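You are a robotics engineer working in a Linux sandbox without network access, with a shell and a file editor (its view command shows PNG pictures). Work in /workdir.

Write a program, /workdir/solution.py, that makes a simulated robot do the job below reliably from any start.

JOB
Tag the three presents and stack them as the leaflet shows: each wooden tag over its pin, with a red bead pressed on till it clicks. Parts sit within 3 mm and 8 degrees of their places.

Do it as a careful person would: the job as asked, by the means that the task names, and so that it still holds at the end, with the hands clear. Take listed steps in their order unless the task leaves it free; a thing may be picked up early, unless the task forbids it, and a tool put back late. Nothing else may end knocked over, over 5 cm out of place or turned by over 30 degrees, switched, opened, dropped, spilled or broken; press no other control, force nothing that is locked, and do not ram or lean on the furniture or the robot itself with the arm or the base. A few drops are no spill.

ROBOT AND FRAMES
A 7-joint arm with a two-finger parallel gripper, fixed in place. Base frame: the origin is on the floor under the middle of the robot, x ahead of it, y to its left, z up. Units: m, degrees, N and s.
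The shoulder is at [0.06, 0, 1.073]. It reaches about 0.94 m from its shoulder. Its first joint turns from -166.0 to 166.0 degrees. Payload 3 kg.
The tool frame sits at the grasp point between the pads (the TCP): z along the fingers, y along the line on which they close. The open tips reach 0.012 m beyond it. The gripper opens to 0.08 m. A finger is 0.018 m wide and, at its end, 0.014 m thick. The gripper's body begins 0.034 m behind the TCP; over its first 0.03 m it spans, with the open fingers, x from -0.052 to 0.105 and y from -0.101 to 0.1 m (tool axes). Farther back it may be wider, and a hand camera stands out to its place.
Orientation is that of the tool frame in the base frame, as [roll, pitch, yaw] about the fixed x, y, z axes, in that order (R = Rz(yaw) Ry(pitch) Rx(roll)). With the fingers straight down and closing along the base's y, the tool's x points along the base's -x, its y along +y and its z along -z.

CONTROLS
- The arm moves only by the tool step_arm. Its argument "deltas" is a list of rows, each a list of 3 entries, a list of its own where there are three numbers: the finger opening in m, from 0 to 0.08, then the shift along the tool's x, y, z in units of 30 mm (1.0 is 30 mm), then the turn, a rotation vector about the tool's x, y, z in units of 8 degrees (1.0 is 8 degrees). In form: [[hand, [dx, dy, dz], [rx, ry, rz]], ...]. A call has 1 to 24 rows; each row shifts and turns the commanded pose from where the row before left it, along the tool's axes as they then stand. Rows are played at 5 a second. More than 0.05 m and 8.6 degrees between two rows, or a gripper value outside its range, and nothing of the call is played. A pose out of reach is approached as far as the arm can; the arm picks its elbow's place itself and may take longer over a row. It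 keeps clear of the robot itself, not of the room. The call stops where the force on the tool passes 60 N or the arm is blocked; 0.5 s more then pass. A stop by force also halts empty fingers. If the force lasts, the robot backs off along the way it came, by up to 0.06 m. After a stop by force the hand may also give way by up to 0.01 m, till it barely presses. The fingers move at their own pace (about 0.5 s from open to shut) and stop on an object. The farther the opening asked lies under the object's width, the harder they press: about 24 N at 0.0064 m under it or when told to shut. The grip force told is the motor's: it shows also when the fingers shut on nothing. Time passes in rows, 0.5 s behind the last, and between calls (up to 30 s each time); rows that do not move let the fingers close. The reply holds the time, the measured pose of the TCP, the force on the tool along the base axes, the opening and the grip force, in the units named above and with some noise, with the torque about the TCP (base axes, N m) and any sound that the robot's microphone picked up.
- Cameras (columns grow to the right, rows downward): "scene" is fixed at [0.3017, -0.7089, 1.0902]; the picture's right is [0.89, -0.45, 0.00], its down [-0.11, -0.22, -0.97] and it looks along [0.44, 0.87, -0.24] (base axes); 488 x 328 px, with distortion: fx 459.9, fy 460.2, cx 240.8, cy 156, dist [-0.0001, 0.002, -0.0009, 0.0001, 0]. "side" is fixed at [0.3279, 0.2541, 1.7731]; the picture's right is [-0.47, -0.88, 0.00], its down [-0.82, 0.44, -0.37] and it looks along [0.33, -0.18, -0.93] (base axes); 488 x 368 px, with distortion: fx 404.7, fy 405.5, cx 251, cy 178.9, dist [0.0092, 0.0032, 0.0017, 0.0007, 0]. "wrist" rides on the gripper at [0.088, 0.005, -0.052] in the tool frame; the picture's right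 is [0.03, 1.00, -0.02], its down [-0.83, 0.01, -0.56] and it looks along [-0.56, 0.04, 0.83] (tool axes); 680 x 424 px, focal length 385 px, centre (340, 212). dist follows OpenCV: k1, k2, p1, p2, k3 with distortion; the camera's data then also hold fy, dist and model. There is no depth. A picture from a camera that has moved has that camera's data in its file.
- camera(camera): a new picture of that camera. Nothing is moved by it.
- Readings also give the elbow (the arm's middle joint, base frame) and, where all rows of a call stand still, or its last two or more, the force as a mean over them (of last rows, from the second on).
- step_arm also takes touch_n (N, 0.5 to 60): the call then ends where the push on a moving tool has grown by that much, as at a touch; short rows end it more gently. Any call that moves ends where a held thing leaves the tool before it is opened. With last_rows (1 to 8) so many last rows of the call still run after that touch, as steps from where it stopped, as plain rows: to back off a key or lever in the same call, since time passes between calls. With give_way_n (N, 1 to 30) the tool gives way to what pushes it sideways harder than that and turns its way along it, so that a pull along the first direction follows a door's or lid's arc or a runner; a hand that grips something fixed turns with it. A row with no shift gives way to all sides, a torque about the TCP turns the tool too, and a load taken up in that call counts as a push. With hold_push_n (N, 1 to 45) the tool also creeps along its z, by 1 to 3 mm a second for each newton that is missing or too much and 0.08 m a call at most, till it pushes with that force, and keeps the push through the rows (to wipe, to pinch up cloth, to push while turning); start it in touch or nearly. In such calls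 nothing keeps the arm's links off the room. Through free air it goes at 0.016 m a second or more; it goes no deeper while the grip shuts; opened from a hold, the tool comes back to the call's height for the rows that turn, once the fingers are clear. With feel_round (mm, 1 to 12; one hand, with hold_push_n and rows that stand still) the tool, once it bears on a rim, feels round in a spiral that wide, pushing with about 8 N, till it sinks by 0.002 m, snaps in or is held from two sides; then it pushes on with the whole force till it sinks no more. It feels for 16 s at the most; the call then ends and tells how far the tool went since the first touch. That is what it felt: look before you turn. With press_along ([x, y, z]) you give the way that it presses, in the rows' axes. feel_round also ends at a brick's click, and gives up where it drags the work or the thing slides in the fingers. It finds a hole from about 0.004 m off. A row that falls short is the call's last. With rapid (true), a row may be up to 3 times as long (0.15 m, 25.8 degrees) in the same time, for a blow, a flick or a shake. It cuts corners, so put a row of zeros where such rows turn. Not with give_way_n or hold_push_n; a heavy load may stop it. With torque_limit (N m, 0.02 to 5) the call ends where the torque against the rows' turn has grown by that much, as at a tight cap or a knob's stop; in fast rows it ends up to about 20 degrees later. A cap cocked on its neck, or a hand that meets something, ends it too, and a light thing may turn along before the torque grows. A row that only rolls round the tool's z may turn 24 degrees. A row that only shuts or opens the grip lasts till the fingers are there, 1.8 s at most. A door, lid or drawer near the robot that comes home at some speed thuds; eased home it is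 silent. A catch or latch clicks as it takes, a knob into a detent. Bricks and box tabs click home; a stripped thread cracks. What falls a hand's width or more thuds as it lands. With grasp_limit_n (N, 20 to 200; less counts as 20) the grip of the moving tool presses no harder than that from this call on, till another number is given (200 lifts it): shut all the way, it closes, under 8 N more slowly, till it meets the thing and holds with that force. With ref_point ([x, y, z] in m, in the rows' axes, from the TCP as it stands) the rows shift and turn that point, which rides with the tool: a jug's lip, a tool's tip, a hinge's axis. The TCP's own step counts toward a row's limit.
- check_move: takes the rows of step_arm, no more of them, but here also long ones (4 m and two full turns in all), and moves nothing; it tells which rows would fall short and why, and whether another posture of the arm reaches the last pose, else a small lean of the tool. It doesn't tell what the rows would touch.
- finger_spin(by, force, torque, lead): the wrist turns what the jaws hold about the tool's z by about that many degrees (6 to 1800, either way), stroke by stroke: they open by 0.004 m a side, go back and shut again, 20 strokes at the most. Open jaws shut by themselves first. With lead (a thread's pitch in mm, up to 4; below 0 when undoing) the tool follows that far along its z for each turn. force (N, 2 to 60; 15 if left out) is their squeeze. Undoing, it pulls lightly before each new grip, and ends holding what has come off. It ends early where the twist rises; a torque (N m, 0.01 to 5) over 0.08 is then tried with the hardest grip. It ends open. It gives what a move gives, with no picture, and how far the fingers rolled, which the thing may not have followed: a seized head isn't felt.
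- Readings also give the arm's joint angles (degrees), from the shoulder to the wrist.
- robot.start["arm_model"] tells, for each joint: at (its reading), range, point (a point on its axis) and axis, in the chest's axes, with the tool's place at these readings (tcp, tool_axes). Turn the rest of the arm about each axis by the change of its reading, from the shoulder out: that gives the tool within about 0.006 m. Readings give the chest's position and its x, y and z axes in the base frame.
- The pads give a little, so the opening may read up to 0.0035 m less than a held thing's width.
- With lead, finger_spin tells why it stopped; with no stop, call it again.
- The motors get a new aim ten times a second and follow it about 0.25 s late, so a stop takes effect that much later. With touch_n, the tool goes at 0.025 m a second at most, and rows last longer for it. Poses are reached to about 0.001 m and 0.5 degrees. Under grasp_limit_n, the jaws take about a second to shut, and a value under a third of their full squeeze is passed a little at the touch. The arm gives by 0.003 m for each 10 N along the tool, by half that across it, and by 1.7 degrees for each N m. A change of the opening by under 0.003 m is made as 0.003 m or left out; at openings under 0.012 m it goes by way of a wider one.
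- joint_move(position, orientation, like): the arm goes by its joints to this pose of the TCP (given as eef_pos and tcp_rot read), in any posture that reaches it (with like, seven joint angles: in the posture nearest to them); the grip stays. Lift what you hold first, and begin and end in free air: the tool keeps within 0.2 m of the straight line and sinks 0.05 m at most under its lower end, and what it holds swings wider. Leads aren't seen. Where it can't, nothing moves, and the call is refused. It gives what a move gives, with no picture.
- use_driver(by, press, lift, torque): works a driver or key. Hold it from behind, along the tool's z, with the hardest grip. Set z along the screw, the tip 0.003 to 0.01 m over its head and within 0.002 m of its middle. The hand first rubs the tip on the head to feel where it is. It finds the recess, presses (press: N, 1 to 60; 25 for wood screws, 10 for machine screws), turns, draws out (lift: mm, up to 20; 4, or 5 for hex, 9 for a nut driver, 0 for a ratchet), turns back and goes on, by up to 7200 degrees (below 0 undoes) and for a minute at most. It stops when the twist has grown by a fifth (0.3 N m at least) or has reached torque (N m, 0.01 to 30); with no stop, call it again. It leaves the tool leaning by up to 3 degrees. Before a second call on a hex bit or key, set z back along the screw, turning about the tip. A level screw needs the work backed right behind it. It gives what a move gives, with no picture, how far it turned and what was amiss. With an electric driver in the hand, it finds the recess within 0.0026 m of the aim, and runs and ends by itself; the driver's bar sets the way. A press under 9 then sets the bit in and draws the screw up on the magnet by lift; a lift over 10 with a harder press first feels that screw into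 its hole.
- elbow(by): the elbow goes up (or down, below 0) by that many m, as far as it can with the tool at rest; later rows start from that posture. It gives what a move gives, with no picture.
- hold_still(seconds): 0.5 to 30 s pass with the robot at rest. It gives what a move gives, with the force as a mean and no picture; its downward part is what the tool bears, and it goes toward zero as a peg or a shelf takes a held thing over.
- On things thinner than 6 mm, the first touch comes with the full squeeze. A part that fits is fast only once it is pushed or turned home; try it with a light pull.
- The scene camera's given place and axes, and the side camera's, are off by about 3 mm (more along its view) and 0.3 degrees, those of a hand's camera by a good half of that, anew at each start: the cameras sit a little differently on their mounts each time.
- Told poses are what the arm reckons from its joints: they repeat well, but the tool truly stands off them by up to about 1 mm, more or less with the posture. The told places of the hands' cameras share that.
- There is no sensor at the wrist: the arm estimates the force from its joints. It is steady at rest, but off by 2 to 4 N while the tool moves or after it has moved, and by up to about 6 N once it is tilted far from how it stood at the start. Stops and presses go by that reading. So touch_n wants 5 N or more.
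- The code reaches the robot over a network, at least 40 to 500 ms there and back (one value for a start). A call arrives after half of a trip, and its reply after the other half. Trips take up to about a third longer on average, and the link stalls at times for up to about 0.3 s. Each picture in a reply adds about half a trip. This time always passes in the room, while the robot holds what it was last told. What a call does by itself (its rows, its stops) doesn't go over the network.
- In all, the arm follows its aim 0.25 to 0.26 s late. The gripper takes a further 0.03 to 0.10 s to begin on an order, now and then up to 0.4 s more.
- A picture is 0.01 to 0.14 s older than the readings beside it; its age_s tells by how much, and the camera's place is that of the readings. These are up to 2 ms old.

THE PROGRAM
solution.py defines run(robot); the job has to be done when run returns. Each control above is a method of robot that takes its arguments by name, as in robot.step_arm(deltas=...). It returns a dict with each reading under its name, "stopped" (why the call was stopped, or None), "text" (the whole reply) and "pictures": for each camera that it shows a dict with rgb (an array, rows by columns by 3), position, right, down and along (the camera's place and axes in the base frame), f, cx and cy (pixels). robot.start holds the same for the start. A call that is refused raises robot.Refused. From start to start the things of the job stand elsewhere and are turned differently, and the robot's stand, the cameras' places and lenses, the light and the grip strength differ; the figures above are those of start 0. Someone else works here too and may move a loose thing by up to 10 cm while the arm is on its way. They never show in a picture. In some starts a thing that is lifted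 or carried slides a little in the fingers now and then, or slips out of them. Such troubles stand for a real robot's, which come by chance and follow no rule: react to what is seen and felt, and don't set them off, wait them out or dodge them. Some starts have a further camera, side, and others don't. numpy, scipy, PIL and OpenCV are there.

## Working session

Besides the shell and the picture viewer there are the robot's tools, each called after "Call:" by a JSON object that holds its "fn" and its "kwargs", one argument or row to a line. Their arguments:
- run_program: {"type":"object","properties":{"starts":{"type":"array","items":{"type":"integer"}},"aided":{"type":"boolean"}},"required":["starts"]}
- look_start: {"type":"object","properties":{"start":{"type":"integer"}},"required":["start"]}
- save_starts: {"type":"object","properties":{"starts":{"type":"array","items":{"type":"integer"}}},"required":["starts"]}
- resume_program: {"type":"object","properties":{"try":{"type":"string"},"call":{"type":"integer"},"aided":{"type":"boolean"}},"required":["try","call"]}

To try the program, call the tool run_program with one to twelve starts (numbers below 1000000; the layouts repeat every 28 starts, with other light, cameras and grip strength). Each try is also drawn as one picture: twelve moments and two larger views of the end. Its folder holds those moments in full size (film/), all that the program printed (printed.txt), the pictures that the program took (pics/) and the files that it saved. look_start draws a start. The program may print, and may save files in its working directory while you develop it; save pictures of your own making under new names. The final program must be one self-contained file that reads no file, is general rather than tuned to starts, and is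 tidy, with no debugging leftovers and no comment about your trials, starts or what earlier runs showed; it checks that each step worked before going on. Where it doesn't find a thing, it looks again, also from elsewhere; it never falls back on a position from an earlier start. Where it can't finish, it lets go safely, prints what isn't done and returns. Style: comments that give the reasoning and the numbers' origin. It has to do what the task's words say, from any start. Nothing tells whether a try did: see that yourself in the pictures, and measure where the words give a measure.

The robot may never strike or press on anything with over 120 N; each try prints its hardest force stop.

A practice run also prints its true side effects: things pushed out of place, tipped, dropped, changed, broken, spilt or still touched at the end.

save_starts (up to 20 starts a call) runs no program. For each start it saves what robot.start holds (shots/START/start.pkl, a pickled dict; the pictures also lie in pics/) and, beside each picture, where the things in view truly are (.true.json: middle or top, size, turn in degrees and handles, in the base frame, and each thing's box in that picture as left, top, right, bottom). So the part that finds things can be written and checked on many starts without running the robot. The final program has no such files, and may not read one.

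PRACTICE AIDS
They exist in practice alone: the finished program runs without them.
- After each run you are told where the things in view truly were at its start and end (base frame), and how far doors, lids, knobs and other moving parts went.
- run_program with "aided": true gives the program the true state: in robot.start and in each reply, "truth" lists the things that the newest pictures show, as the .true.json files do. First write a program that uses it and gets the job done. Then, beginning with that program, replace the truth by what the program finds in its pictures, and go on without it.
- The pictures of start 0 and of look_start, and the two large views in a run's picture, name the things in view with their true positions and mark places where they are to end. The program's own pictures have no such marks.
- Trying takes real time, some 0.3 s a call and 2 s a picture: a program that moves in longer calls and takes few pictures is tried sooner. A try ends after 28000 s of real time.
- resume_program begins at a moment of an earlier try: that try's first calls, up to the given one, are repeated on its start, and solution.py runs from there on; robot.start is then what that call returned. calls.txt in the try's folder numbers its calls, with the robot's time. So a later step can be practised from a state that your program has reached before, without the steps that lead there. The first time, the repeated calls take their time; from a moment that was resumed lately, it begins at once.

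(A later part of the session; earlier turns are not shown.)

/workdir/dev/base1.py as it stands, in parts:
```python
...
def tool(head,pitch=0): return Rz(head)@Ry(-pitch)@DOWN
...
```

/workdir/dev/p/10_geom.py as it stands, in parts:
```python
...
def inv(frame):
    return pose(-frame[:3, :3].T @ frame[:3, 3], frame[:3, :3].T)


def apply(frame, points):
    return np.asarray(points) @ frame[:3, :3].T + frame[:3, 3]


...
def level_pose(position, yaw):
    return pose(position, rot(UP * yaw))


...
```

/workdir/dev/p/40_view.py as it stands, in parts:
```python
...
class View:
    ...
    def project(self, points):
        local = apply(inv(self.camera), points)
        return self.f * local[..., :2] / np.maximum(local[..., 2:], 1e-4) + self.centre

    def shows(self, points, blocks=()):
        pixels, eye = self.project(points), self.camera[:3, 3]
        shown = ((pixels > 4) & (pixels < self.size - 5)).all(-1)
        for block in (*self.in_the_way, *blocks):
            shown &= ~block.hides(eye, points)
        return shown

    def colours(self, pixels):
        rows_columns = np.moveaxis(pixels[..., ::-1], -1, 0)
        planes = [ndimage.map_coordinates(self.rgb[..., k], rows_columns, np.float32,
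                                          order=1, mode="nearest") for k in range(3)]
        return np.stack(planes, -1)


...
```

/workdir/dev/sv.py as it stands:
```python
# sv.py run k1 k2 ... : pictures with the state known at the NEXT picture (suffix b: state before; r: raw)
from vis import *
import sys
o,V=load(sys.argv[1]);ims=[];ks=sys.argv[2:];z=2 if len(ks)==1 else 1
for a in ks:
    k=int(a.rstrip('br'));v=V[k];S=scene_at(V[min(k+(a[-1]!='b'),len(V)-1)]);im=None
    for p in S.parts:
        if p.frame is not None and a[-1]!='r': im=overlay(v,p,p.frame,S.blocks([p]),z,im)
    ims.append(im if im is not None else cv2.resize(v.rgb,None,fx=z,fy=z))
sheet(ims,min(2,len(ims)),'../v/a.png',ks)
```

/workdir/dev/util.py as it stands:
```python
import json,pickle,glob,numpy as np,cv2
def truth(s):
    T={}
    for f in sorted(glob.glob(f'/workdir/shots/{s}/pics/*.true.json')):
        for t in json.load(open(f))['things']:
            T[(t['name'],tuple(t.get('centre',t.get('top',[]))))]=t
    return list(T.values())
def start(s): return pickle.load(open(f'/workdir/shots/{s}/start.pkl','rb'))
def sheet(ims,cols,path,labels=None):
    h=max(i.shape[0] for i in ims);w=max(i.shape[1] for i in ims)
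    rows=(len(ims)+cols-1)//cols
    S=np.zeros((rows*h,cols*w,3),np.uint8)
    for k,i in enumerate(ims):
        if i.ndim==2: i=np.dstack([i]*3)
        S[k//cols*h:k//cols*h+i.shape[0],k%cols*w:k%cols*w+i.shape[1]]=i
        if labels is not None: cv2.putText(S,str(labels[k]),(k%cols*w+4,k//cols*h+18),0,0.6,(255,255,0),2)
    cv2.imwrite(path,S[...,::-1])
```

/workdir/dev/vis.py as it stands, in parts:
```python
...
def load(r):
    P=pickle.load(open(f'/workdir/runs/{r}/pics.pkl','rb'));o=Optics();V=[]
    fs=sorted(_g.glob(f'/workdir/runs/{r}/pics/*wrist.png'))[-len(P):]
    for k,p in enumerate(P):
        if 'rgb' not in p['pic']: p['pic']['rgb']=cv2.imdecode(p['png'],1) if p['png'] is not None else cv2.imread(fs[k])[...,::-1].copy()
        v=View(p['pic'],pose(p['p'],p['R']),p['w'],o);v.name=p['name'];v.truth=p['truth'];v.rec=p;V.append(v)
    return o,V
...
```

```bash
cd /workdir/runs; grep -A400 "^grasp starry" 014_start8/log.txt | cut -c1-200 | head -32; grep -B6 -A3 "passed\|60 N" 014_start8/log.txt | cut -c1-240 | head -30; echo; grep -B14 -m1 SETBACK 014_start0/log.txt | cut -c1-200; grep "VERIFY\|INSPECT\|thread\|bead down\|TRUTH big\|stopped\|touch \|calib" 014_start0/log.txt | cut -c1-170
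```

```text
grasp starry present (0.0, 'sides', array([ 0.,  0., -8.]), array([ 0., -0.,  0.]), np.float64(85.82755158811358))
   #48 89.8 step_ n=4  [167.1 722.6 845.6] F [0.5, -2.2, -0.7] w 71.0 q [65, 50, 22, 80, -21, 54, -75]  
   #49 91.5 step_ n=2 {'touch_n': 10} [166.9 722.5 821.8] F [-0.9, -1.8, -1.1] w 71.0 q [66, 53, 22, 79, -22, 52, -75]  
   #50 pic 17
starry present fit 0.967 310.0 [167.3 722.9 799.8] yaw 77.4 tilt 0.1 True [[19, 32, 18], [133, 124, 112]]
starry present rest [167.3 722.9 799.8] yaw 77.4 tilt 0.0
   #51 92.6 step_ n=2  [167.8 722.9 822. ] F [-0.4, -2.0, -1.4] w 71.0 q [66, 53, 22, 79, -22, 52, -75]  
   #52 94.8 step_ n=8 {'touch_n': 8} [167.9 722.9 791. ] F [0.4, -2.5, 1.0] w 71.0 q [66, 56, 21, 78, -23, 50, -75]  
   #53 96.0 step_ n=2  [168.  722.9 791.2] F [0.61, -2.28, 1.01] w 51.1 q [66, 56, 21, 78, -23, 50, -75]  
   #54 96.9 step_ n=2  [167.6 723.  812. ] F [0.7, -3.9, -1.8] w 51.1 q [66, 54, 21, 79, -22, 51, -75]  
   #55 pic 18
      TRUTH starry present (0.167, 0.723, 0.805) 77.0 0
starry present fit 1.0 187.0 [167.  723.2 820.5] yaw 77.5 tilt 0.1 True [[13, 20, 12], [91, 85, 76]]
hold change [0.1 0.6 0.5] yaw -0.0 tilt 0.5
   #56 102.3 step_ n=23  [499.1 431.9 886.4] F [-0.9, -2.2, -2.8] w 51.1 q [44, 25, 0, 112, -1, 42, -10]  
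   #57 104.0 step_ n=2 {'touch_n': 10} [499.7 431.9 863.4] F [0.4, -3.2, -0.8] w 51.1 q [44, 28, 0, 112, -1, 40, -10]  
   #58 pic 19
      TRUTH starry present (0.5, 0.433, 0.856) -35.0 0
starry present fit 1.0 186.0 [499.8 432.4 872.1] yaw -35.2 tilt 0.2 True [[11, 14, 8], [83, 78, 69]]
hold change [-0.3 -0.2  0.3] yaw 0.0 tilt 0.1
brown present fit 1.0 8.0 [429.9 481.2 800.1] yaw -35.5 tilt 0.2 True None
brown present fit 1.0 8.0 [429.9 481.2 800.1] yaw -35.5 tilt 0.2 True None
   #59 105.1 step_ n=1  [499.2 431.8 886.1] F [0.1, -2.1, -1.3] w 51.1 q [44, 25, 1, 112, -1, 42, -10]  
   #60 107.5 step_ n=9  [ 366.   402.5 1001.5] F [-0.34, -3.12, -0.99] w 51.1 q [48, -2, 5, 132, 0, 50, 0]  
   #61 pic 20
      TRUTH starry present (0.367, 0.403, 0.995) -38.0 0
   #62 112.3 step_ n=16  [ 509.2  418.2 1001.8] F [0.21, -2.6, -0.29] w 51.1 q [42, 15, 1, 109, 0, 56, -99]  
   #63 pic 21
      TRUTH starry present (0.508, 0.419, 0.995) 52.0 0
brown present fit 0.87 38.0 [420.8 547.2 885.3] yaw 138.8 tilt 9.1 False None
   #64 117.3 step_ n=16  [ 491.1  560.3 1001.4] F [1.04, -2.48, -0.77] w 51.1 q [40, 33, 15, 83, -9, 65, -175]  
   #65 pic 22
   #251 pic 84
starry present fit 0.967 310.0 [226.9 528.9 799.8] yaw -47.7 tilt 0.1 True [[14, 22, 12], [106, 95, 86]]
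starry present rest [226.9 529.  799.8] yaw -47.7 tilt 0.0
   #252 437.2 step_ n=2  [226.8 529.3 822.3] F [1.1, -2.7, -1.2] w 71.0 q [116, 34, -42, 124, 40, 36, 3]  
   #253 439.4 step_ n=8 {'touch_n': 8} [226.7 529.1 792.2] F [0.8, -2.2, -0.1] w 71.0 q [113, 38, -38, 123, 43, 34, 1]  
   #254 441.1 step_ n=2  [226.6 529.1 792. ] F [0.97, -2.1, -0.71] w 51.1 q [113, 38, -38, 123, 43, 34, 1]  
   #255 442.3 step_ n=2  [227.  528.9 812.4] F [1.0, -1.5, 1.7] w 51.1 q [116, 36, -42, 123, 41, 36, 2] stopped in row 2: the force on the tool passed its limit at 60 N (the readings are from after the stop); the c {'stops so far': '1, the 
   #256 443.7 step_ n=2  [227.5 529.2 811.9] F [0.09, -2.55, 0.62] w 0.0 q [116, 36, -42, 123, 41, 36, 2]  {'stops so far': '1, the hardest at 60 N'}
SETBACK the starry present slipped out of the fingers
   #257 444.7 step_ n=2  [226.9 529.3 831.9] F [-0.9, -1.1, -1.5] w 0.0 q [117, 33, -44, 124, 39, 37, 4]  {'stops so far': '1, the hardest at 60 N'}
   #258 445.6 step_ n=2  [227.4 528.7 851.7] F [0.3, -3.9, -1.2] w 0.0 q [119, 30, -46, 124, 36, 39, 6]  {'stops so far': '1, the hardest at 60 N'}
   #259 447.0 step_ n=4  [226.9 528.2 902. ] F [1.0, -2.1, -3.7] w 0.0 q [125, 25, -53, 125, 29, 43, 10]  {'stops so far': '1, the hardest at 60 N'}

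starry present fit 1.0 85.0 [578.2  98.7 859.4] yaw -174.7 tilt 0.3 True [[6, 14, 7], [99, 91, 76]]
hold change [-0.7 -0.5 -0.3] yaw 0.7 tilt 0.1
brown present fit 1.0 11.0 [660.8 105.4 788.6] yaw -175.4 tilt 0.0 True None
brown present fit 1.0 11.0 [660.8 105.4 788.6] yaw -175.4 tilt 0.0 True None
   #53 108.5 step_ n=17  [ 591.8   76.7 1001.7] F [-1.02, 1.32, -0.94] w 50.5 q [53, 4, -46, 126, 4, 51, -4]  
   #54 pic 17
      TRUTH starry present (0.585, 0.075, 0.992) -80.0 30
brown present fit 1.0 166.0 [660.6 105.2 787. ] yaw -175.4 tilt 0.6 True [[116, 39, 32], [96, 75, 53]]
brown present fit 0.595 156.0 [656.7 103.9 826. ] yaw -175.3 tilt 9.2 True [[116, 40, 32], [96, 75, 53]]
   #55 111.3 step_ n=4  [604.3  79.9 974.5] F [0.3, 0.7, 0.0] w 50.5 q [52, 10, -44, 124, 9, 49, -8]  
   #56 pic 18
      TRUTH starry present (0.598, 0.078, 0.965) -80.0 30
brown present fit 1.0 148.0 [660.9 105.4 786.1] yaw -175.4 tilt 0.6 True [[122, 41, 34], [99, 77, 56]]
brown present rest [661.  105.5 786. ] yaw -175.5 tilt 0.0
SETBACK the starry present can't be put in place as it is held
      TRUTH big brown present (0.661, 0.105, 0.772) -175.0 0
calibrated 0.934 [-0.28  0.97  1.54] [660.6 104.9 789.4] yaw -175.4 tilt 0.1 [0.99 0.8  0.97 1.   0.99 1.  ]
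   #14 33.7 step_ n=15 {'touch_n': 6} [661.1 103.9 800.1] F [0.0, 0.8, 2.9] w 0.0 q [32, 37, -23, 112, 24, 35, -16] stopped in row 10: the force on the tool changed by as
touch -1.267
VERIFY green present True [0.17 0.69 0.02]
      TRUTH big brown present (0.661, 0.105, 0.772) -176.0 0
   #76 145.9 step_ n=3 {'touch_n': 6} [577.7  98.4 822.2] F [2.5, 0.1, 1.6] w 50.5 q [17, 22, -5, 132, 5, 26, -87] stopped in row 3: the force on the tool changed by as m
VERIFY starry present True [0.43 0.03 0.38]
threaded None [0.33 3.64 0.29]
VERIFY reindeer tag True [0.52 0.29 0.13]
threaded None [0.69 3.9  0.66]
VERIFY nutcracker tag True [0.73 0.74 0.36]
threaded None [0.24 3.02 0.23]
VERIFY candy cane tag True [0.51 0.21 0.28]
bead down 0 0 [-0.1  -0.22  2.32]
VERIFY red bead True [  0.73   1.4  119.87]
      TRUTH big brown present (0.662, 0.105, 0.772) -176.0 0
VERIFY red bead True [  0.68   0.   119.89]
bead down 0 0 [0.58 0.47 2.06]
VERIFY red bead True [0.7  1.4  0.23]
      TRUTH big brown present (0.662, 0.105, 0.772) -175.0 0
VERIFY red bead True [0.66 0.   0.23]
      TRUTH big brown present (0.666, 0.097, 0.772) -175.0 0
bead down 0 0 [-0.25  0.57  1.51]
VERIFY red bead True [0.95 1.4  0.93]
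VERIFY red bead True [0.87 0.   0.95]
INSPECT green present False [0.85 2.47 0.11]
INSPECT starry present False [0.49 0.21 1.36]
INSPECT reindeer tag False [0.66 0.72 0.05]
INSPECT nutcracker tag False [0.89 1.3  0.36]
INSPECT candy cane tag False [1.54 1.2  0.25]
INSPECT red bead False [  0.84   0.   119.89]
INSPECT red bead False [0.44 0.   0.23]
INSPECT red bead False [0.99 0.   0.95]
```

View /workdir/runs/014_start0/film.png

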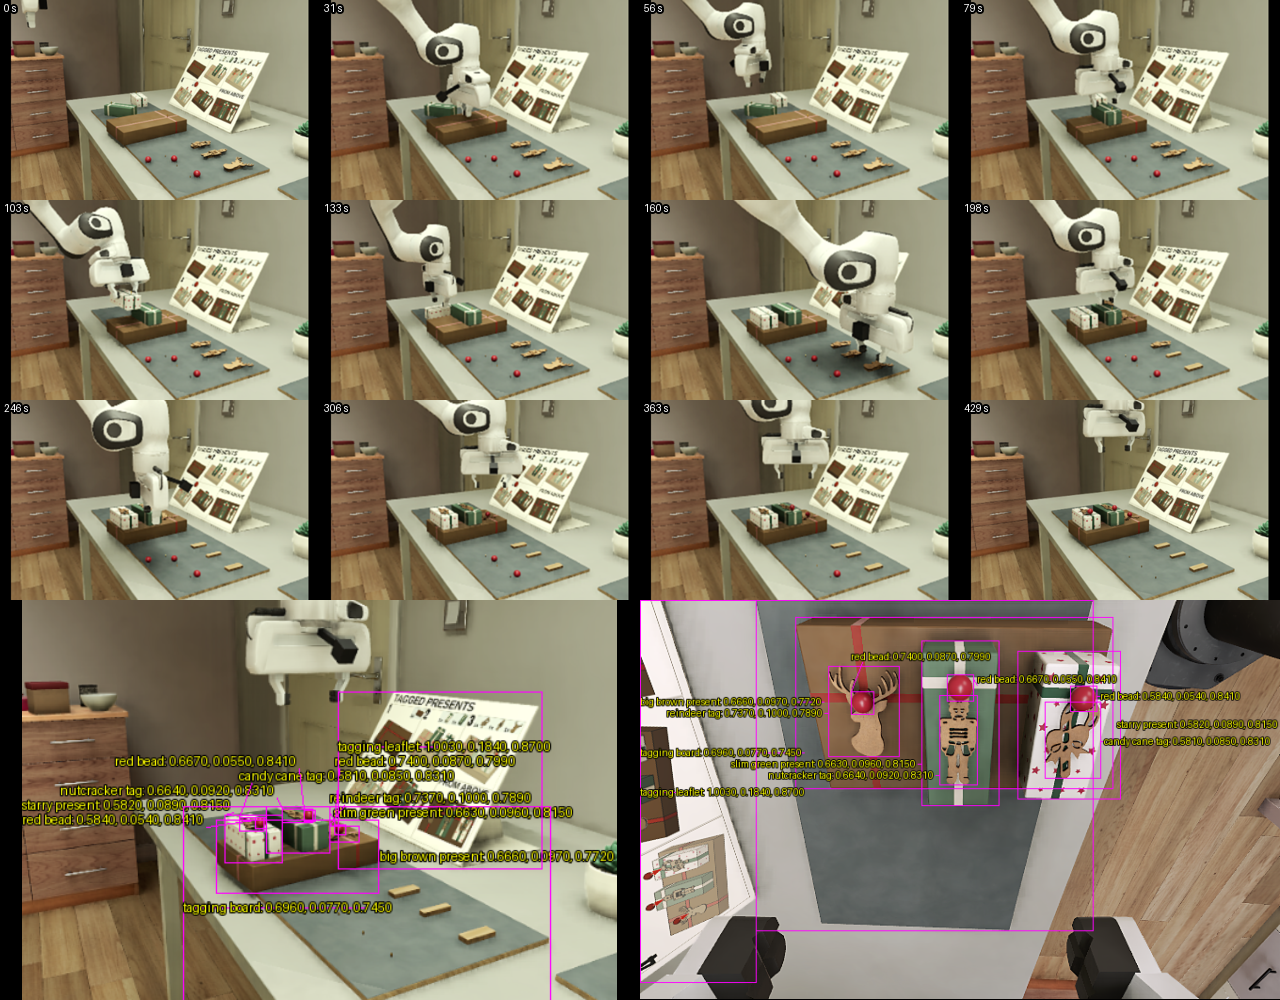

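```bash
cd /workdir/runs; n=$(grep -n "TRUTH big brown present (0.666" 014_start0/log.txt | cut -d: -f1); sed -n "$((n-75)),$((n+2))p" 014_start0/log.txt | grep -v "TRUTH [sn]\|TRUTH can\|TRUTH rein"| cut -c1-170; grep -m1 "passed its" 014_start8/calls.txt | cut -c1-600; sed -n '255,256p' 014_start8/calls.txt | cut -c1-700
```

```text
red bead rest [ 636.4 -125.1  752.8] yaw 167.6 tilt 0.0
   #197 314.2 step_ n=2  [ 636.5 -125.5  789.8] F [-0.1, 0.7, 1.5] w 36.4 q [22, 40, -33, 115, 38, 36, -84]  
   #198 316.5 step_ n=8 {'touch_n': 8} [ 637.4 -125.6  760.8] F [2.1, -0.1, 1.4] w 36.4 q [20, 44, -30, 114, 39, 34, -86]  
   #199 317.8 step_ n=2  [ 637.2 -125.6  760.6] F [2.53, -0.17, 1.69] w 15.1 q [20, 43, -30, 114, 40, 33, -86]  
   #200 318.9 step_ n=2  [ 636.7 -125.9  780.4] F [1.4, -0.5, 0.6] w 15.1 q [21, 41, -32, 115, 38, 35, -84]  
   #201 pic 50
      TRUTH red bead (0.637, -0.127, 0.773) 122.0 0
red bead fit 1.0 35.0 [ 637.3 -125.8  772.9] yaw 167.5 tilt 0.1 True [[82, 14, 22], [35, 25, 23]]
hold change [-0.6 -0.3 -0.2] yaw 0.0 tilt 0.0
   #202 322.1 step_ n=10  [660.6  64.4 867.9] F [0.36, -0.95, 0.41] w 15.1 q [40, 31, -35, 115, 26, 42, -76]  
   #203 pic 51
      TRUTH red bead (0.661, 0.064, 0.861) 139.0 0
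red bead fit 1.0 36.0 [660.9  64.6 860.3] yaw -175.4 tilt 0.5 True [[102, 19, 29], [54, 29, 18]]
hold change [ 0.4  0.1 -0.1] yaw 0.0 tilt 0.0
green present fit 0.968 167.0 [658.8 105.  830.1] yaw -175.4 tilt 0.1 True [[160, 157, 142], [62, 81, 66]]
green present rest [658.8 105.  830.1] yaw -175.4 tilt 0.0
   #204 323.6 step_ n=2  [661.5  63.6 858.6] F [-1.6, -0.3, 2.0] w 15.1 q [39, 32, -34, 114, 27, 42, -76]  
   #205 324.7 step_ n=2  [661.5  63.7 858.7] F [-1.3, -0.2, 2.1] w 15.1 q [39, 32, -34, 114, 27, 42, -76]  
   #206 325.8 step_ n=2  [661.4  63.7 858.7] F [-1.4, -0.1, 2.0] w 15.1 q [39, 32, -34, 114, 27, 42, -76]  
   #207 326.8 step_ n=2  [662.8  64.1 858.8] F [-0.4, -0.8, 1.5] w 15.1 q [39, 32, -34, 114, 27, 42, -76]  
   #208 327.9 step_ n=2  [661.8  64.4 858.5] F [0.0, -0.7, 1.8] w 15.1 q [39, 32, -34, 114, 27, 42, -76]  
   #209 329.0 step_ n=2  [661.8  64.3 858.5] F [0.1, -0.6, 1.6] w 15.1 q [39, 32, -34, 114, 27, 42, -76]  
   #210 330.1 step_ n=2  [661.5  63.4 858.9] F [0.8, -0.3, 0.6] w 15.1 q [39, 32, -34, 114, 26, 42, -76]  
   #211 331.2 step_ n=2  [661.5  63.4 859. ] F [0.9, -0.4, 0.6] w 15.1 q [39, 32, -34, 114, 26, 42, -76]  
   #212 332.3 step_ n=2  [663.   63.9 858.9] F [0.9, -0.4, 0.5] w 15.1 q [39, 32, -34, 114, 26, 42, -76]  
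   #213 334.6 step_ n=8 {'touch_n': 5} [662.4  64.3 849.4] F [0.5, 0.4, 0.8] w 15.1 q [38, 33, -33, 114, 27, 41, -76]  
bead down 0 0 [0.58 0.47 2.06]
   #214 335.9 step_ n=2  [662.4  64.3 849.5] F [0.68, 0.33, 0.77] w 24.1 q [38, 33, -33, 114, 27, 41, -76]  
   #215 337.2 step_ n=3  [662.4  64.1 879. ] F [1.6, -0.1, -0.6] w 24.1 q [40, 30, -35, 114, 24, 44, -74]  
   #216 338.2 step_ n=1  [662.3  64.1 912.5] F [1.1, -0.8, -0.4] w 24.1 q [41, 26, -37, 114, 21, 47, -72]  
   #217 340.2 step_ n=5  [672.2  58.2 946.5] F [0.37, 0.77, -0.9] w 80.1 q [42, 25, -40, 111, 20, 51, -72]  
   #218 pic 52
      TRUTH red bead (0.662, 0.063, 0.842) 139.0 0
green present fit 0.966 238.0 [658.6 104.7 830.5] yaw -175.4 tilt 0.1 True [[192, 190, 178], [75, 97, 79]]
green present rest [658.6 104.7 830.6] yaw -175.5 tilt 0.0
red bead fit 1.0 60.0 [662.8  65.  840. ] yaw -175.4 tilt 0.2 True [[157, 37, 51], [87, 105, 83]]
red bead rest [662.4  64.1 841.6] yaw -175.4 tilt 0.2
VERIFY red bead True [0.7  1.4  0.23]
   #219 342.9 step_ n=5  [661.7  63.7 876.5] F [0.8, 0.8, 1.2] w 0.0 q [39, 30, -35, 114, 25, 43, -75]  
   #220 344.2 step_ n=3  [662.1  64.1 864.9] F [1.3, 0.6, 2.0] w 0.0 q [38, 31, -34, 114, 26, 42, -76]  
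   #221 345.7 step_ n=4  [662.   64.5 862.7] F [0.3, 0.44, 1.94] w 0.0 q [38, 31, -33, 114, 26, 42, -76]  
   #222 347.2 step_ n=4  [662.5  64.5 861.7] F [-2.12, 0.4, 8.73] w 0.0 q [38, 32, -34, 114, 26, 42, -75]  
   #223 348.7 step_ n=4  [662.5  64.2 861.6] F [-0.44, 0.99, 11.73] w 0.0 q [38, 32, -33, 114, 26, 41, -75]  
   #224 350.2 step_ n=4  [662.5  64.1 861.4] F [-0.5, 0.72, 17.34] w 0.0 q [40, 32, -35, 114, 27, 41, -76]  
   #225 351.8 step_ n=4  [662.2  64.1 861.5] F [0.43, 1.04, 22.86] w 0.0 q [40, 32, -35, 114, 27, 41, -76]  
   #226 353.3 step_ n=4  [662.5  64.  861.3] F [-1.04, 1.19, 28.9] w 0.0 q [40, 32, -34, 114, 27, 41, -76]  
   #227 354.8 step_ n=4  [662.5  64.1 861.1] F [-0.31, 0.34, 34.55] w 0.0 q [39, 32, -34, 114, 27, 41, -76]  
   #228 356.3 step_ n=4  [662.1  64.1 860. ] F [0.8, 0.0, 36.34] w 0.0 q [39, 32, -34, 115, 27, 40, -76]  {'heard': 'snap'}
   #229 358.4 step_ n=7  [663.3  64.9 865. ] F [0.9, -0.5, 1.4] w 0.0 q [39, 32, -34, 114, 26, 42, -75]  
   #230 359.8 step_ n=3  [662.6  64.9 895.2] F [2.2, 0.9, -0.6] w 0.0 q [41, 28, -36, 114, 23, 45, -74]  
   #231 360.7 step_ n=1  [662.8  64.6 920.2] F [1.7, 0.3, 1.1] w 0.0 q [42, 26, -38, 114, 21, 48, -72]  
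   #232 363.0 step_ n=5  [672.7  58.  945.8] F [0.78, 1.5, 0.68] w 80.1 q [42, 25, -40, 111, 21, 51, -73]  
   #233 pic 53
      TRUTH big brown present (0.662, 0.105, 0.772) -175.0 0
      TRUTH red bead (0.662, 0.063, 0.841) 139.0 0
green present fit 0.965 237.0 [659.  104.6 830.1] yaw -175.3 tilt 0.2 True [[180, 179, 167], [70, 91, 74]]
green present rest [659.  104.6 830.3] yaw -175.3 tilt 0.0
red bead fit 1.0 60.0 [662.6  64.2 839.8] yaw -175.4 tilt 0.2 True [[144, 33, 45], [80, 95, 78]]
red bead rest [662.6  64.2 839.9] yaw -175.4 tilt 0.2
VERIFY red bead True [0.66 0.   0.23]
   #234 366.8 step_ n=12  [ 645.4 -233.6  875.7] F [-1.2, -0.7, -0.1] w 80.1 q [16, 36, -41, 108, 32, 47, -89]  
   #235 pic 54
red bead fit 1.0 60.0 [ 646.9 -214.9  748.3] yaw 167.6 tilt 0.0 True [[124, 26, 38], [62, 68, 68]]
red bead rest [ 645.4 -216.9  752.8] yaw 167.6 tilt 0.0
grasp red bead (0.0, 'sides', array([0.  , 0.  , 7.28]), array([ 0., -0.,  0.]), np.float64(67.96260123891926))
   #236 369.6 step_ n=6  [ 645.6 -216.1  789.9] F [1.4, 0.5, 0.1] w 36.7 q [13, 45, -35, 107, 38, 40, -92]  
   #237 pic 55
red bead fit 1.0 60.0 [ 646.  -216.3  751.8] yaw 167.6 tilt 0.0 True [[129, 29, 41], [46, 49, 48]]
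red bead rest [ 645.3 -216.9  752.8] yaw 167.6 tilt 0.0
   #238 371.1 step_ n=2  [ 645.6 -216.5  790.3] F [0.9, 0.8, -0.2] w 36.7 q [13, 45, -35, 107, 38, 40, -92]  
   #239 373.4 step_ n=8 {'touch_n': 8} [ 645.8 -217.2  760.8] F [-0.2, -0.4, 0.4] w 36.7 q [11, 48, -32, 106, 40, 38, -93]  
   #240 374.7 step_ n=2  [ 645.7 -217.2  760.7] F [0.11, 0.0, 0.12] w 15.3 q [11, 48, -32, 106, 40, 38, -93]  
   #241 375.8 step_ n=2  [ 645.3 -217.   779.7] F [1.6, 1.5, 0.2] w 15.3 q [12, 46, -33, 107, 38, 39, -92]  
   #242 pic 56
      TRUTH big brown present (0.666, 0.097, 0.772) -175.0 0
255 442.3 s step_arm
256 443.7 s step_arm
```

View /workdir/runs/014_start8/film.png

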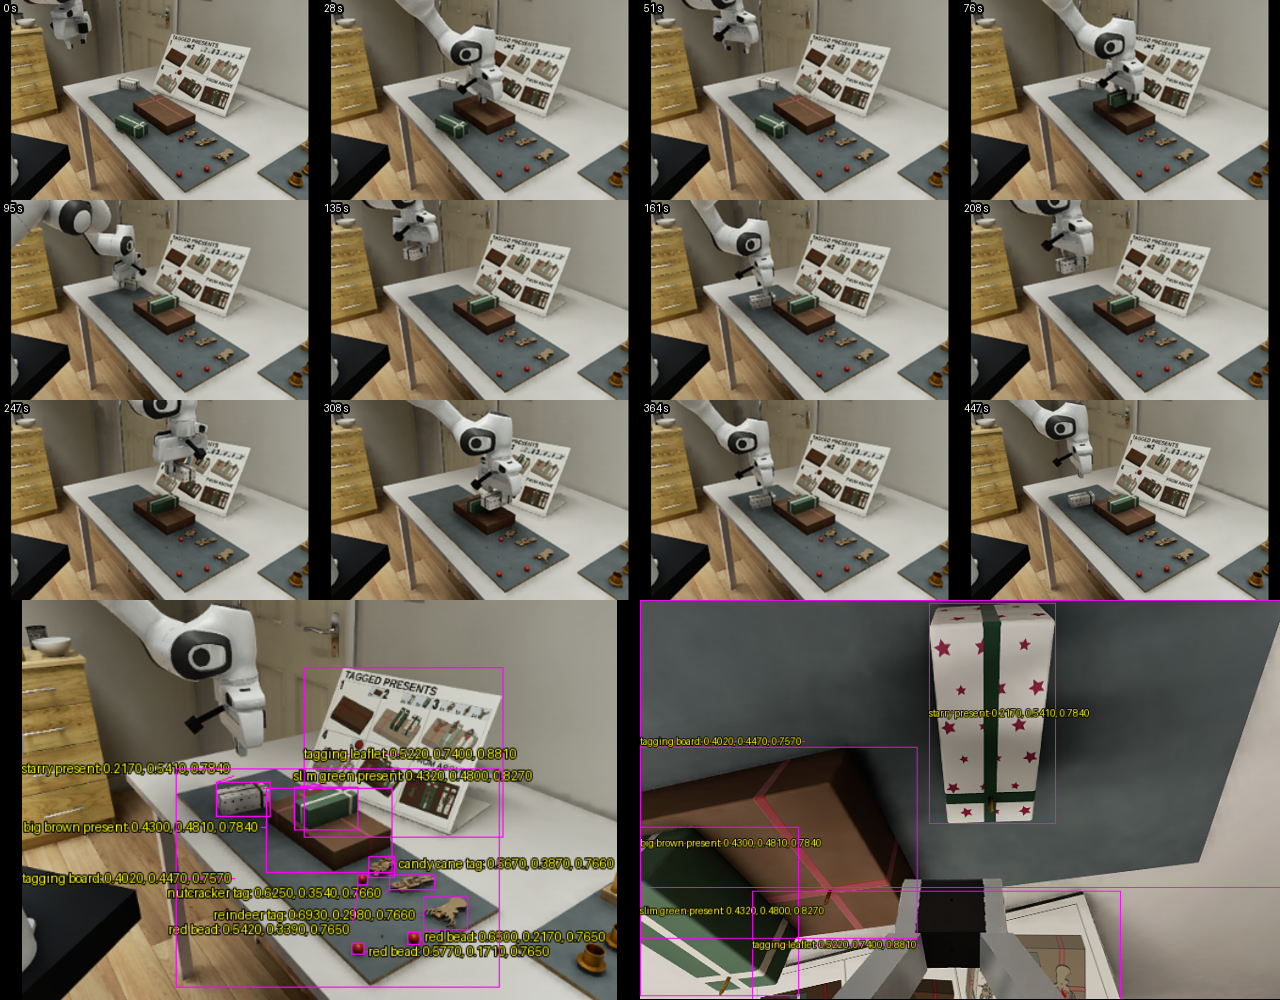

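```bash
cd /workdir/dev; python3 - <<'E'
from vis import *
cal=pickle.load(open('cal012.pkl','rb'));ims=[]
for r in (113,116,117,118,121,127,129,132,133,135,136,137):
    o,V=load('012_start%d'%r);T=truth(r%28);mm,o.correction,_,B=cal[r]
    t=[t for t in T if 'rein' in t['name']][0]
    if apply(inv(B),t['centre'])[0]>0: B=B@level_pose((0,0,0),180)
    x,y=np.meshgrid(np.arange(-390,10,1.),np.arange(150,-150,-1.));P=apply(B,np.stack([x,y,0*x],-1)*mm)
    v=max(V,key=lambda v:v.shows(P[::10,::10]).mean()-.3*v.tool[2,3])
    im=np.uint8(255*(v.colours(v.project(P))/255)**.7);im[::50,::4]=255;im[::4,40::50]=255;ims.append(im)
sheet(ims,4,'../v/b.png')
E
python3 sv.py 014_start0 55r 56r 54r 49r
```

```text
(no output)
```

View /workdir/v/b.png

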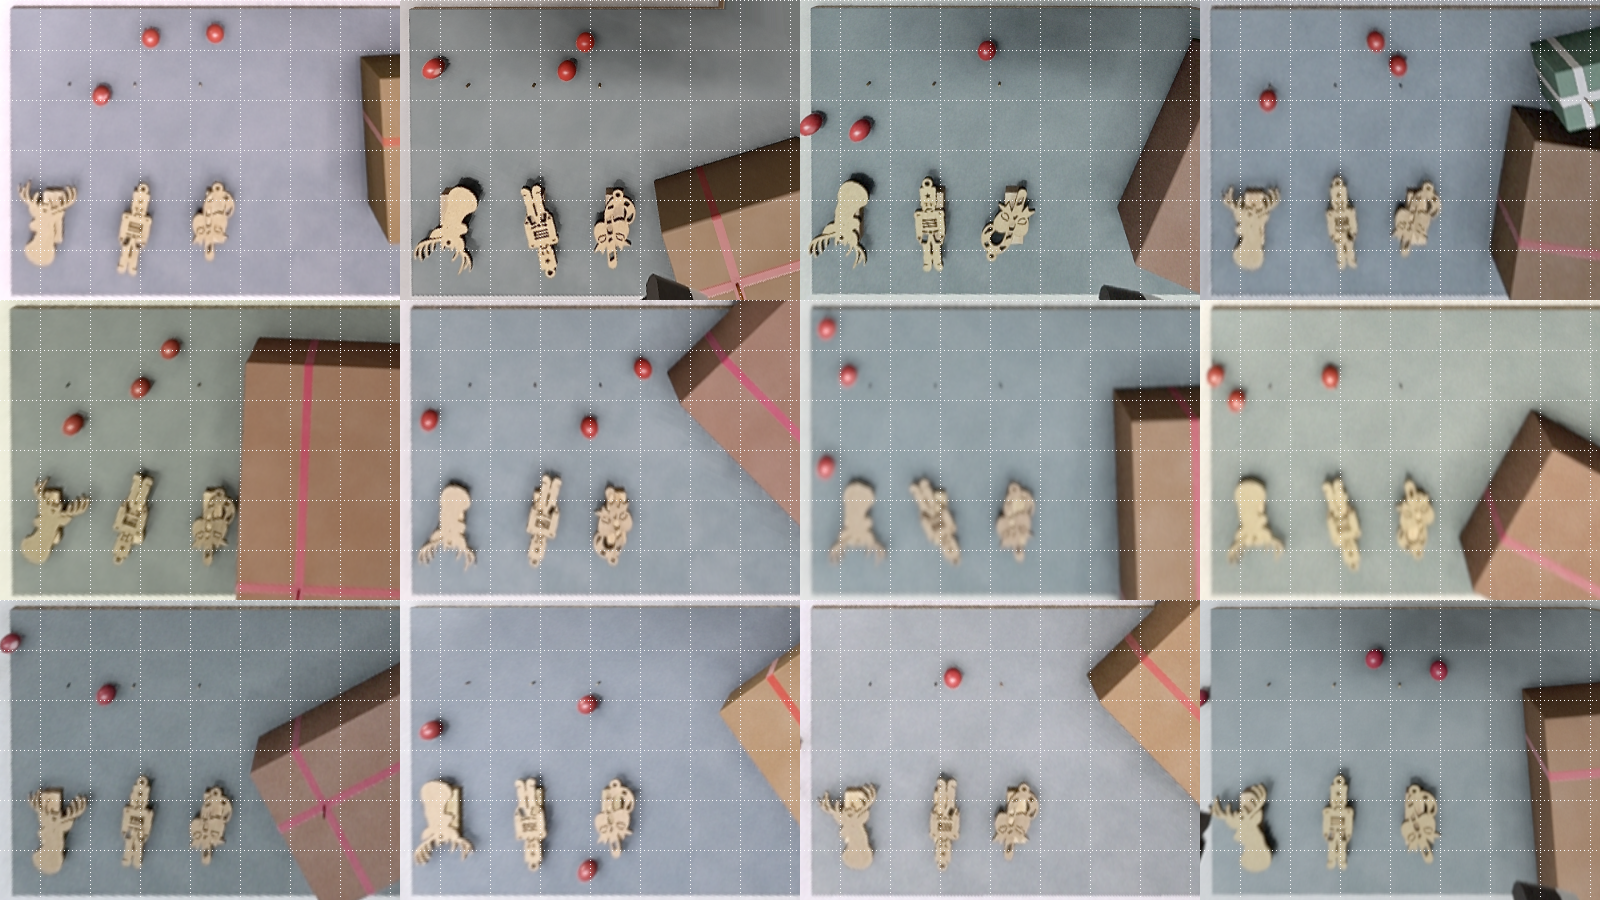

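View /workdir/v/a.png

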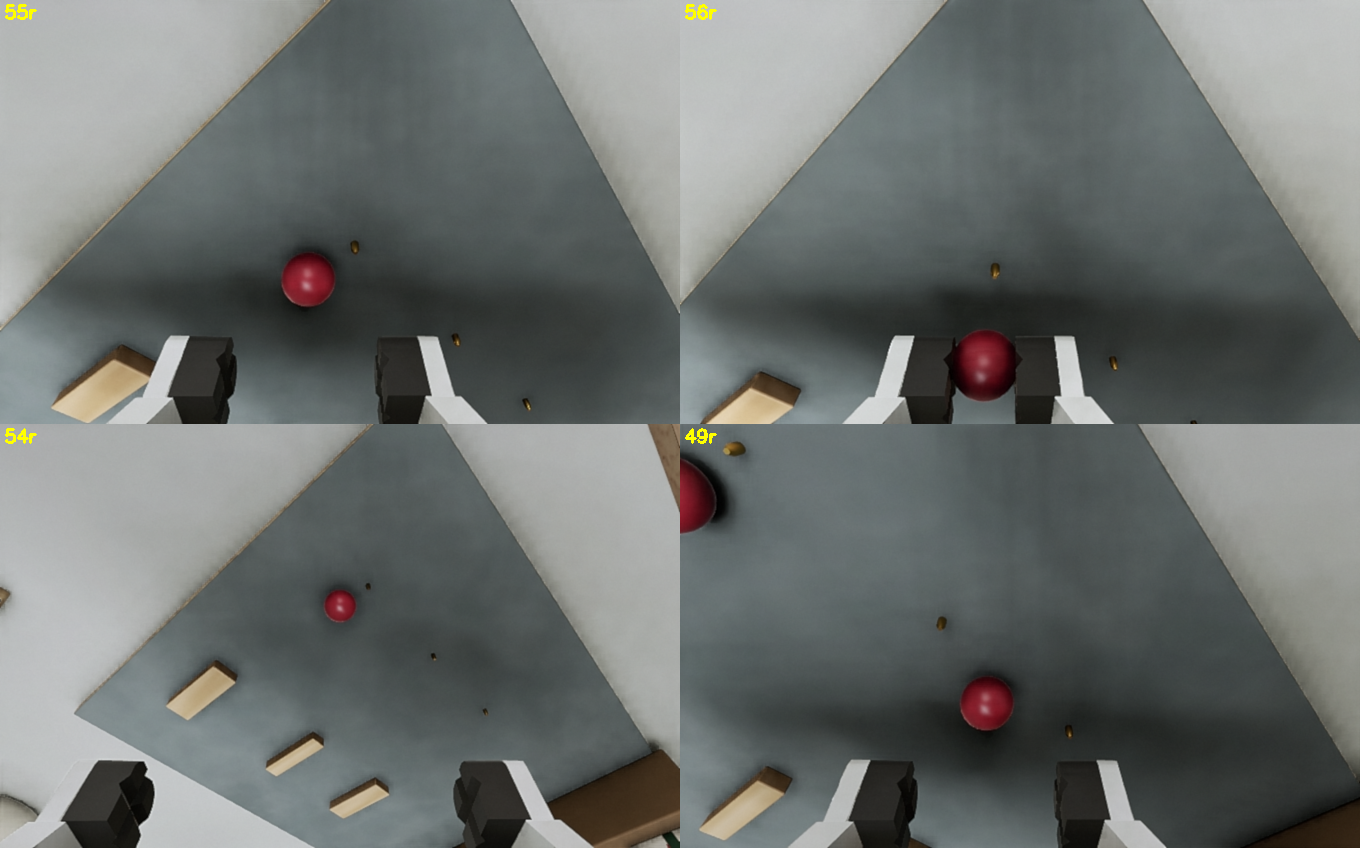

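```bash
cd /workdir/dev && wc -l p/*.py dbg.py && cat p/10_geom.py p/15_hand.py
```

```text
  109 p/10_geom.py
   95 p/15_hand.py
   78 p/20_outlines.py
  232 p/30_vision.py
  191 p/40_view.py
   97 p/50_arm.py
  204 p/60_scene.py
  473 p/70_job.py
   34 dbg.py
 1513 total
import collections
import itertools

import cv2
import numpy as np
from scipy import fft, ndimage
from scipy.spatial.transform import Rotation

MM = 0.001
UP = np.array([0.0, 0.0, 1.0])


# ---------------------------------------------------------------- geometry
# Poses are 4 x 4 matrices; lengths are in m and angles in degrees.

def pose(position=(0, 0, 0), rotation=None):
    result = np.eye(4)
    result[:3, 3] = position
    if rotation is not None:
        result[:3, :3] = rotation
    return result


def rot(vector):
    """The matrix of a rotation vector given in degrees."""
    return cv2.Rodrigues(np.radians(np.asarray(vector, float)))[0]


def rot_vector(matrix):
    return Rotation.from_matrix(matrix[:3, :3]).as_rotvec(degrees=True)


def inv(frame):
    return pose(-frame[:3, :3].T @ frame[:3, 3], frame[:3, :3].T)


def apply(frame, points):
    return np.asarray(points) @ frame[:3, :3].T + frame[:3, 3]


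def shifted(frame, shift):
    return pose(frame[:3, 3] + shift, frame[:3, :3])


def level_pose(position, yaw):
    return pose(position, rot(UP * yaw))


def yaw_of(frame):
    return np.degrees(np.arctan2(frame[1, 0] - frame[0, 1], frame[0, 0] + frame[1, 1]))


def tilt_of(frame):
    return np.degrees(np.arccos(np.clip(frame[2, 2], -1, 1)))


def wrap(angle):
    return (angle + 180) % 360 - 180


def norm(vectors):
    return np.linalg.norm(vectors, axis=-1)


def unit(vectors):
    return vectors / np.maximum(norm(vectors), 1e-12)[..., None]


def apart(a, b):
    """Distance and angle between two poses."""
    return norm(a[:3, 3] - b[:3, 3]), norm(rot_vector(inv(a) @ b))


class Block:
    """A box in space: it stands for a thing that hides others or may be hit."""

    def __init__(self, frame, low, high):
        low, high = np.minimum(low, high), np.maximum(low, high)
        self.frame = frame @ pose((low + high) / 2)
        self.half = (high - low) / 2
        # The upright box round it is what the hand has to stay above.
        self.upright = inv(level_pose(self.frame[:3, 3], yaw_of(frame)))
        self.extent = np.abs(self.upright[:3, :3] @ frame[:3, :3]) @ self.half
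        self.top = self.frame[2, 3] + self.extent[2]

    def beside(self, points):
        """How far outside the points lie as seen from above (below 0: inside)."""
        return (np.abs(apply(self.upright, points)) - self.extent)[..., :2].max(-1)

    def hides(self, eye, points):
        local = inv(self.frame)
        start = apply(local, eye)
        ray = apply(local, points) - start + 1e-12
        a, b = (-self.half - start) / ray, (self.half - start) / ray
        enter, leave = np.minimum(a, b).max(-1), np.maximum(a, b).min(-1)
        return (enter < leave) & (enter < 1) & (leave > 0)

    def surface(self, spacing):
        ticks = [np.linspace(-1, 1, int(np.ceil(2 * half / spacing)) + 1) for half in self.half]
        grid = np.stack(np.meshgrid(*ticks), -1).reshape(-1, 3)
        return apply(self.frame, grid[np.abs(grid).max(1) == 1] * self.half)


def clearance(points, blocks, margin):
    """How far the points could sink till they meet a block, each widened by `margin`."""
    return min((points[block.beside(points) < margin, 2].min(initial=np.inf) - block.top
                for block in blocks), default=np.inf)


# ---------------------------------------------------------------- the hand

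SHOULDER = np.array([0.06, 0.0, 1.073])
FINGERS_DOWN = np.diag([-1.0, 1.0, -1.0])
TIP = 12 * MM               # how far the fingertips reach beyond the TCP
WIDE = 0.08

# Boxes in the tool frame, in mm, from the robot's data and from pictures of the hand:
# palm, housing, rear box, camera with its bracket, and flange.
HAND_BOXES = (((-22, -101, -50), (22, 101, -34)), ((-31, -101, -100), (31, 101, -50)),
              ((-52, -16, -100), (-28, 16, -45)), ((60, -22, -100), (112, 22, -45)),
              ((-50, -50, -200), (50, 50, -100)))
HAND_POINTS = np.vstack([Block(np.eye(4), *np.array(box) * MM).surface(10 * MM)
                         for box in HAND_BOXES])
# A finger, from its pad's face: the tip, and the shank that slants outward above it.
FINGER_BOXES = (((-9, 0, -8), (9, 14, 12)), ((-11, 0, -16), (11, 21, -9)),
                ((-11, 0, -34), (11, 26, -16)))


def finger_blocks(tool, opening, grow=0):
    grown = np.array(FINGER_BOXES) + np.array([[-1, -0.3, -1], [1, 1, 1]]) * grow
    return [Block(tool @ pose((0, side * opening / 2, 0)), *box * (1, side, 1) * MM)
            for side in (-1, 1) for box in grown]


def finger_points(opening):
    return np.vstack([block.surface(5 * MM) for block in finger_blocks(np.eye(4), opening)])


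def azimuth(point):
    return np.degrees(np.arctan2(point[1] - SHOULDER[1], point[0] - SHOULDER[0]))


def radius_of(point):
    return norm((point - SHOULDER)[..., :2])


def outward(point):
    return unit((point - SHOULDER) * (1, 1, 0))


def polar(angle, radius, height):
    return SHOULDER * (1, 1, 0) + rot(UP * angle) @ (radius, 0, height)


def hand_pose(position, heading, lean=(0, 0, 0)):
    """Fingers down and the camera looking toward `heading`, then turned by `lean`."""
    return pose(position, rot(lean) @ rot(UP * heading) @ FINGERS_DOWN)


def lean_of(tool):
    axis = np.cross(-UP, tool[:3, 2])
    return unit(axis) * np.degrees(np.arctan2(norm(axis), -tool[2, 2]))


TWIST_MIDDLE = 45           # the last joint's range is 164 degrees to each side of this


def twist_of(tool, near=TWIST_MIDDLE):
    """The hand's heading against the arm's direction, counted within 180 degrees of `near`."""
    heading = yaw_of(rot(-lean_of(tool)) @ tool[:3, :3] @ FINGERS_DOWN)
    return near + wrap(heading - azimuth(tool[:3, 3]) - near)


def wrist_of(tool):
    """The wrist's centre: by the arm model, 207 mm behind the TCP and 88 mm off its axis."""
    axis = tool[:3, 2]
    flange = tool[:3, 3] - 0.207 * axis
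    away = flange - SHOULDER
    return flange - 0.088 * unit(away - axis * (away @ axis))


def spare_reach(tool):
    """What is left of the 719 mm from the shoulder to the wrist of the stretched arm."""
    return 0.719 - norm(wrist_of(tool) - SHOULDER)


# `pose` is the tool in the part's frame before the fingers shut, `held` the same once the part
# has come flat against the pads. `kind` is "sides", "pin", or "flat" for a tag lying flat.
Grasp = collections.namedtuple("Grasp", "cost pose held width opening kind")


def grasps_at(point, width, headings, pitches, cost=0.0, rolls=(0,), kind="sides"):
    """Ways to grip with the fingers' lowest corner at `point`. Upright and wide open is best;
    leaning gains reach, and a narrow opening fits between neighbours."""
    for heading, pitch in itertools.product(headings, {0, *pitches, *np.negative(pitches)}):
        slant = np.radians(abs(pitch))
        upright = hand_pose(point + UP * (TIP * np.cos(slant) + 9 * MM * np.sin(slant)), heading)
        held = upright @ pose(rotation=rot((0, pitch, 0)))
        yield Grasp(cost + abs(pitch) / 12 + 1, held, held, width, width + 9 * MM, kind)
        for roll in rolls:
            yield Grasp(cost + abs(pitch) / 12 + abs(roll) / 4,
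                        held @ pose(rotation=rot((roll, 0, 0))), held, width, width + 20 * MM, kind)
```

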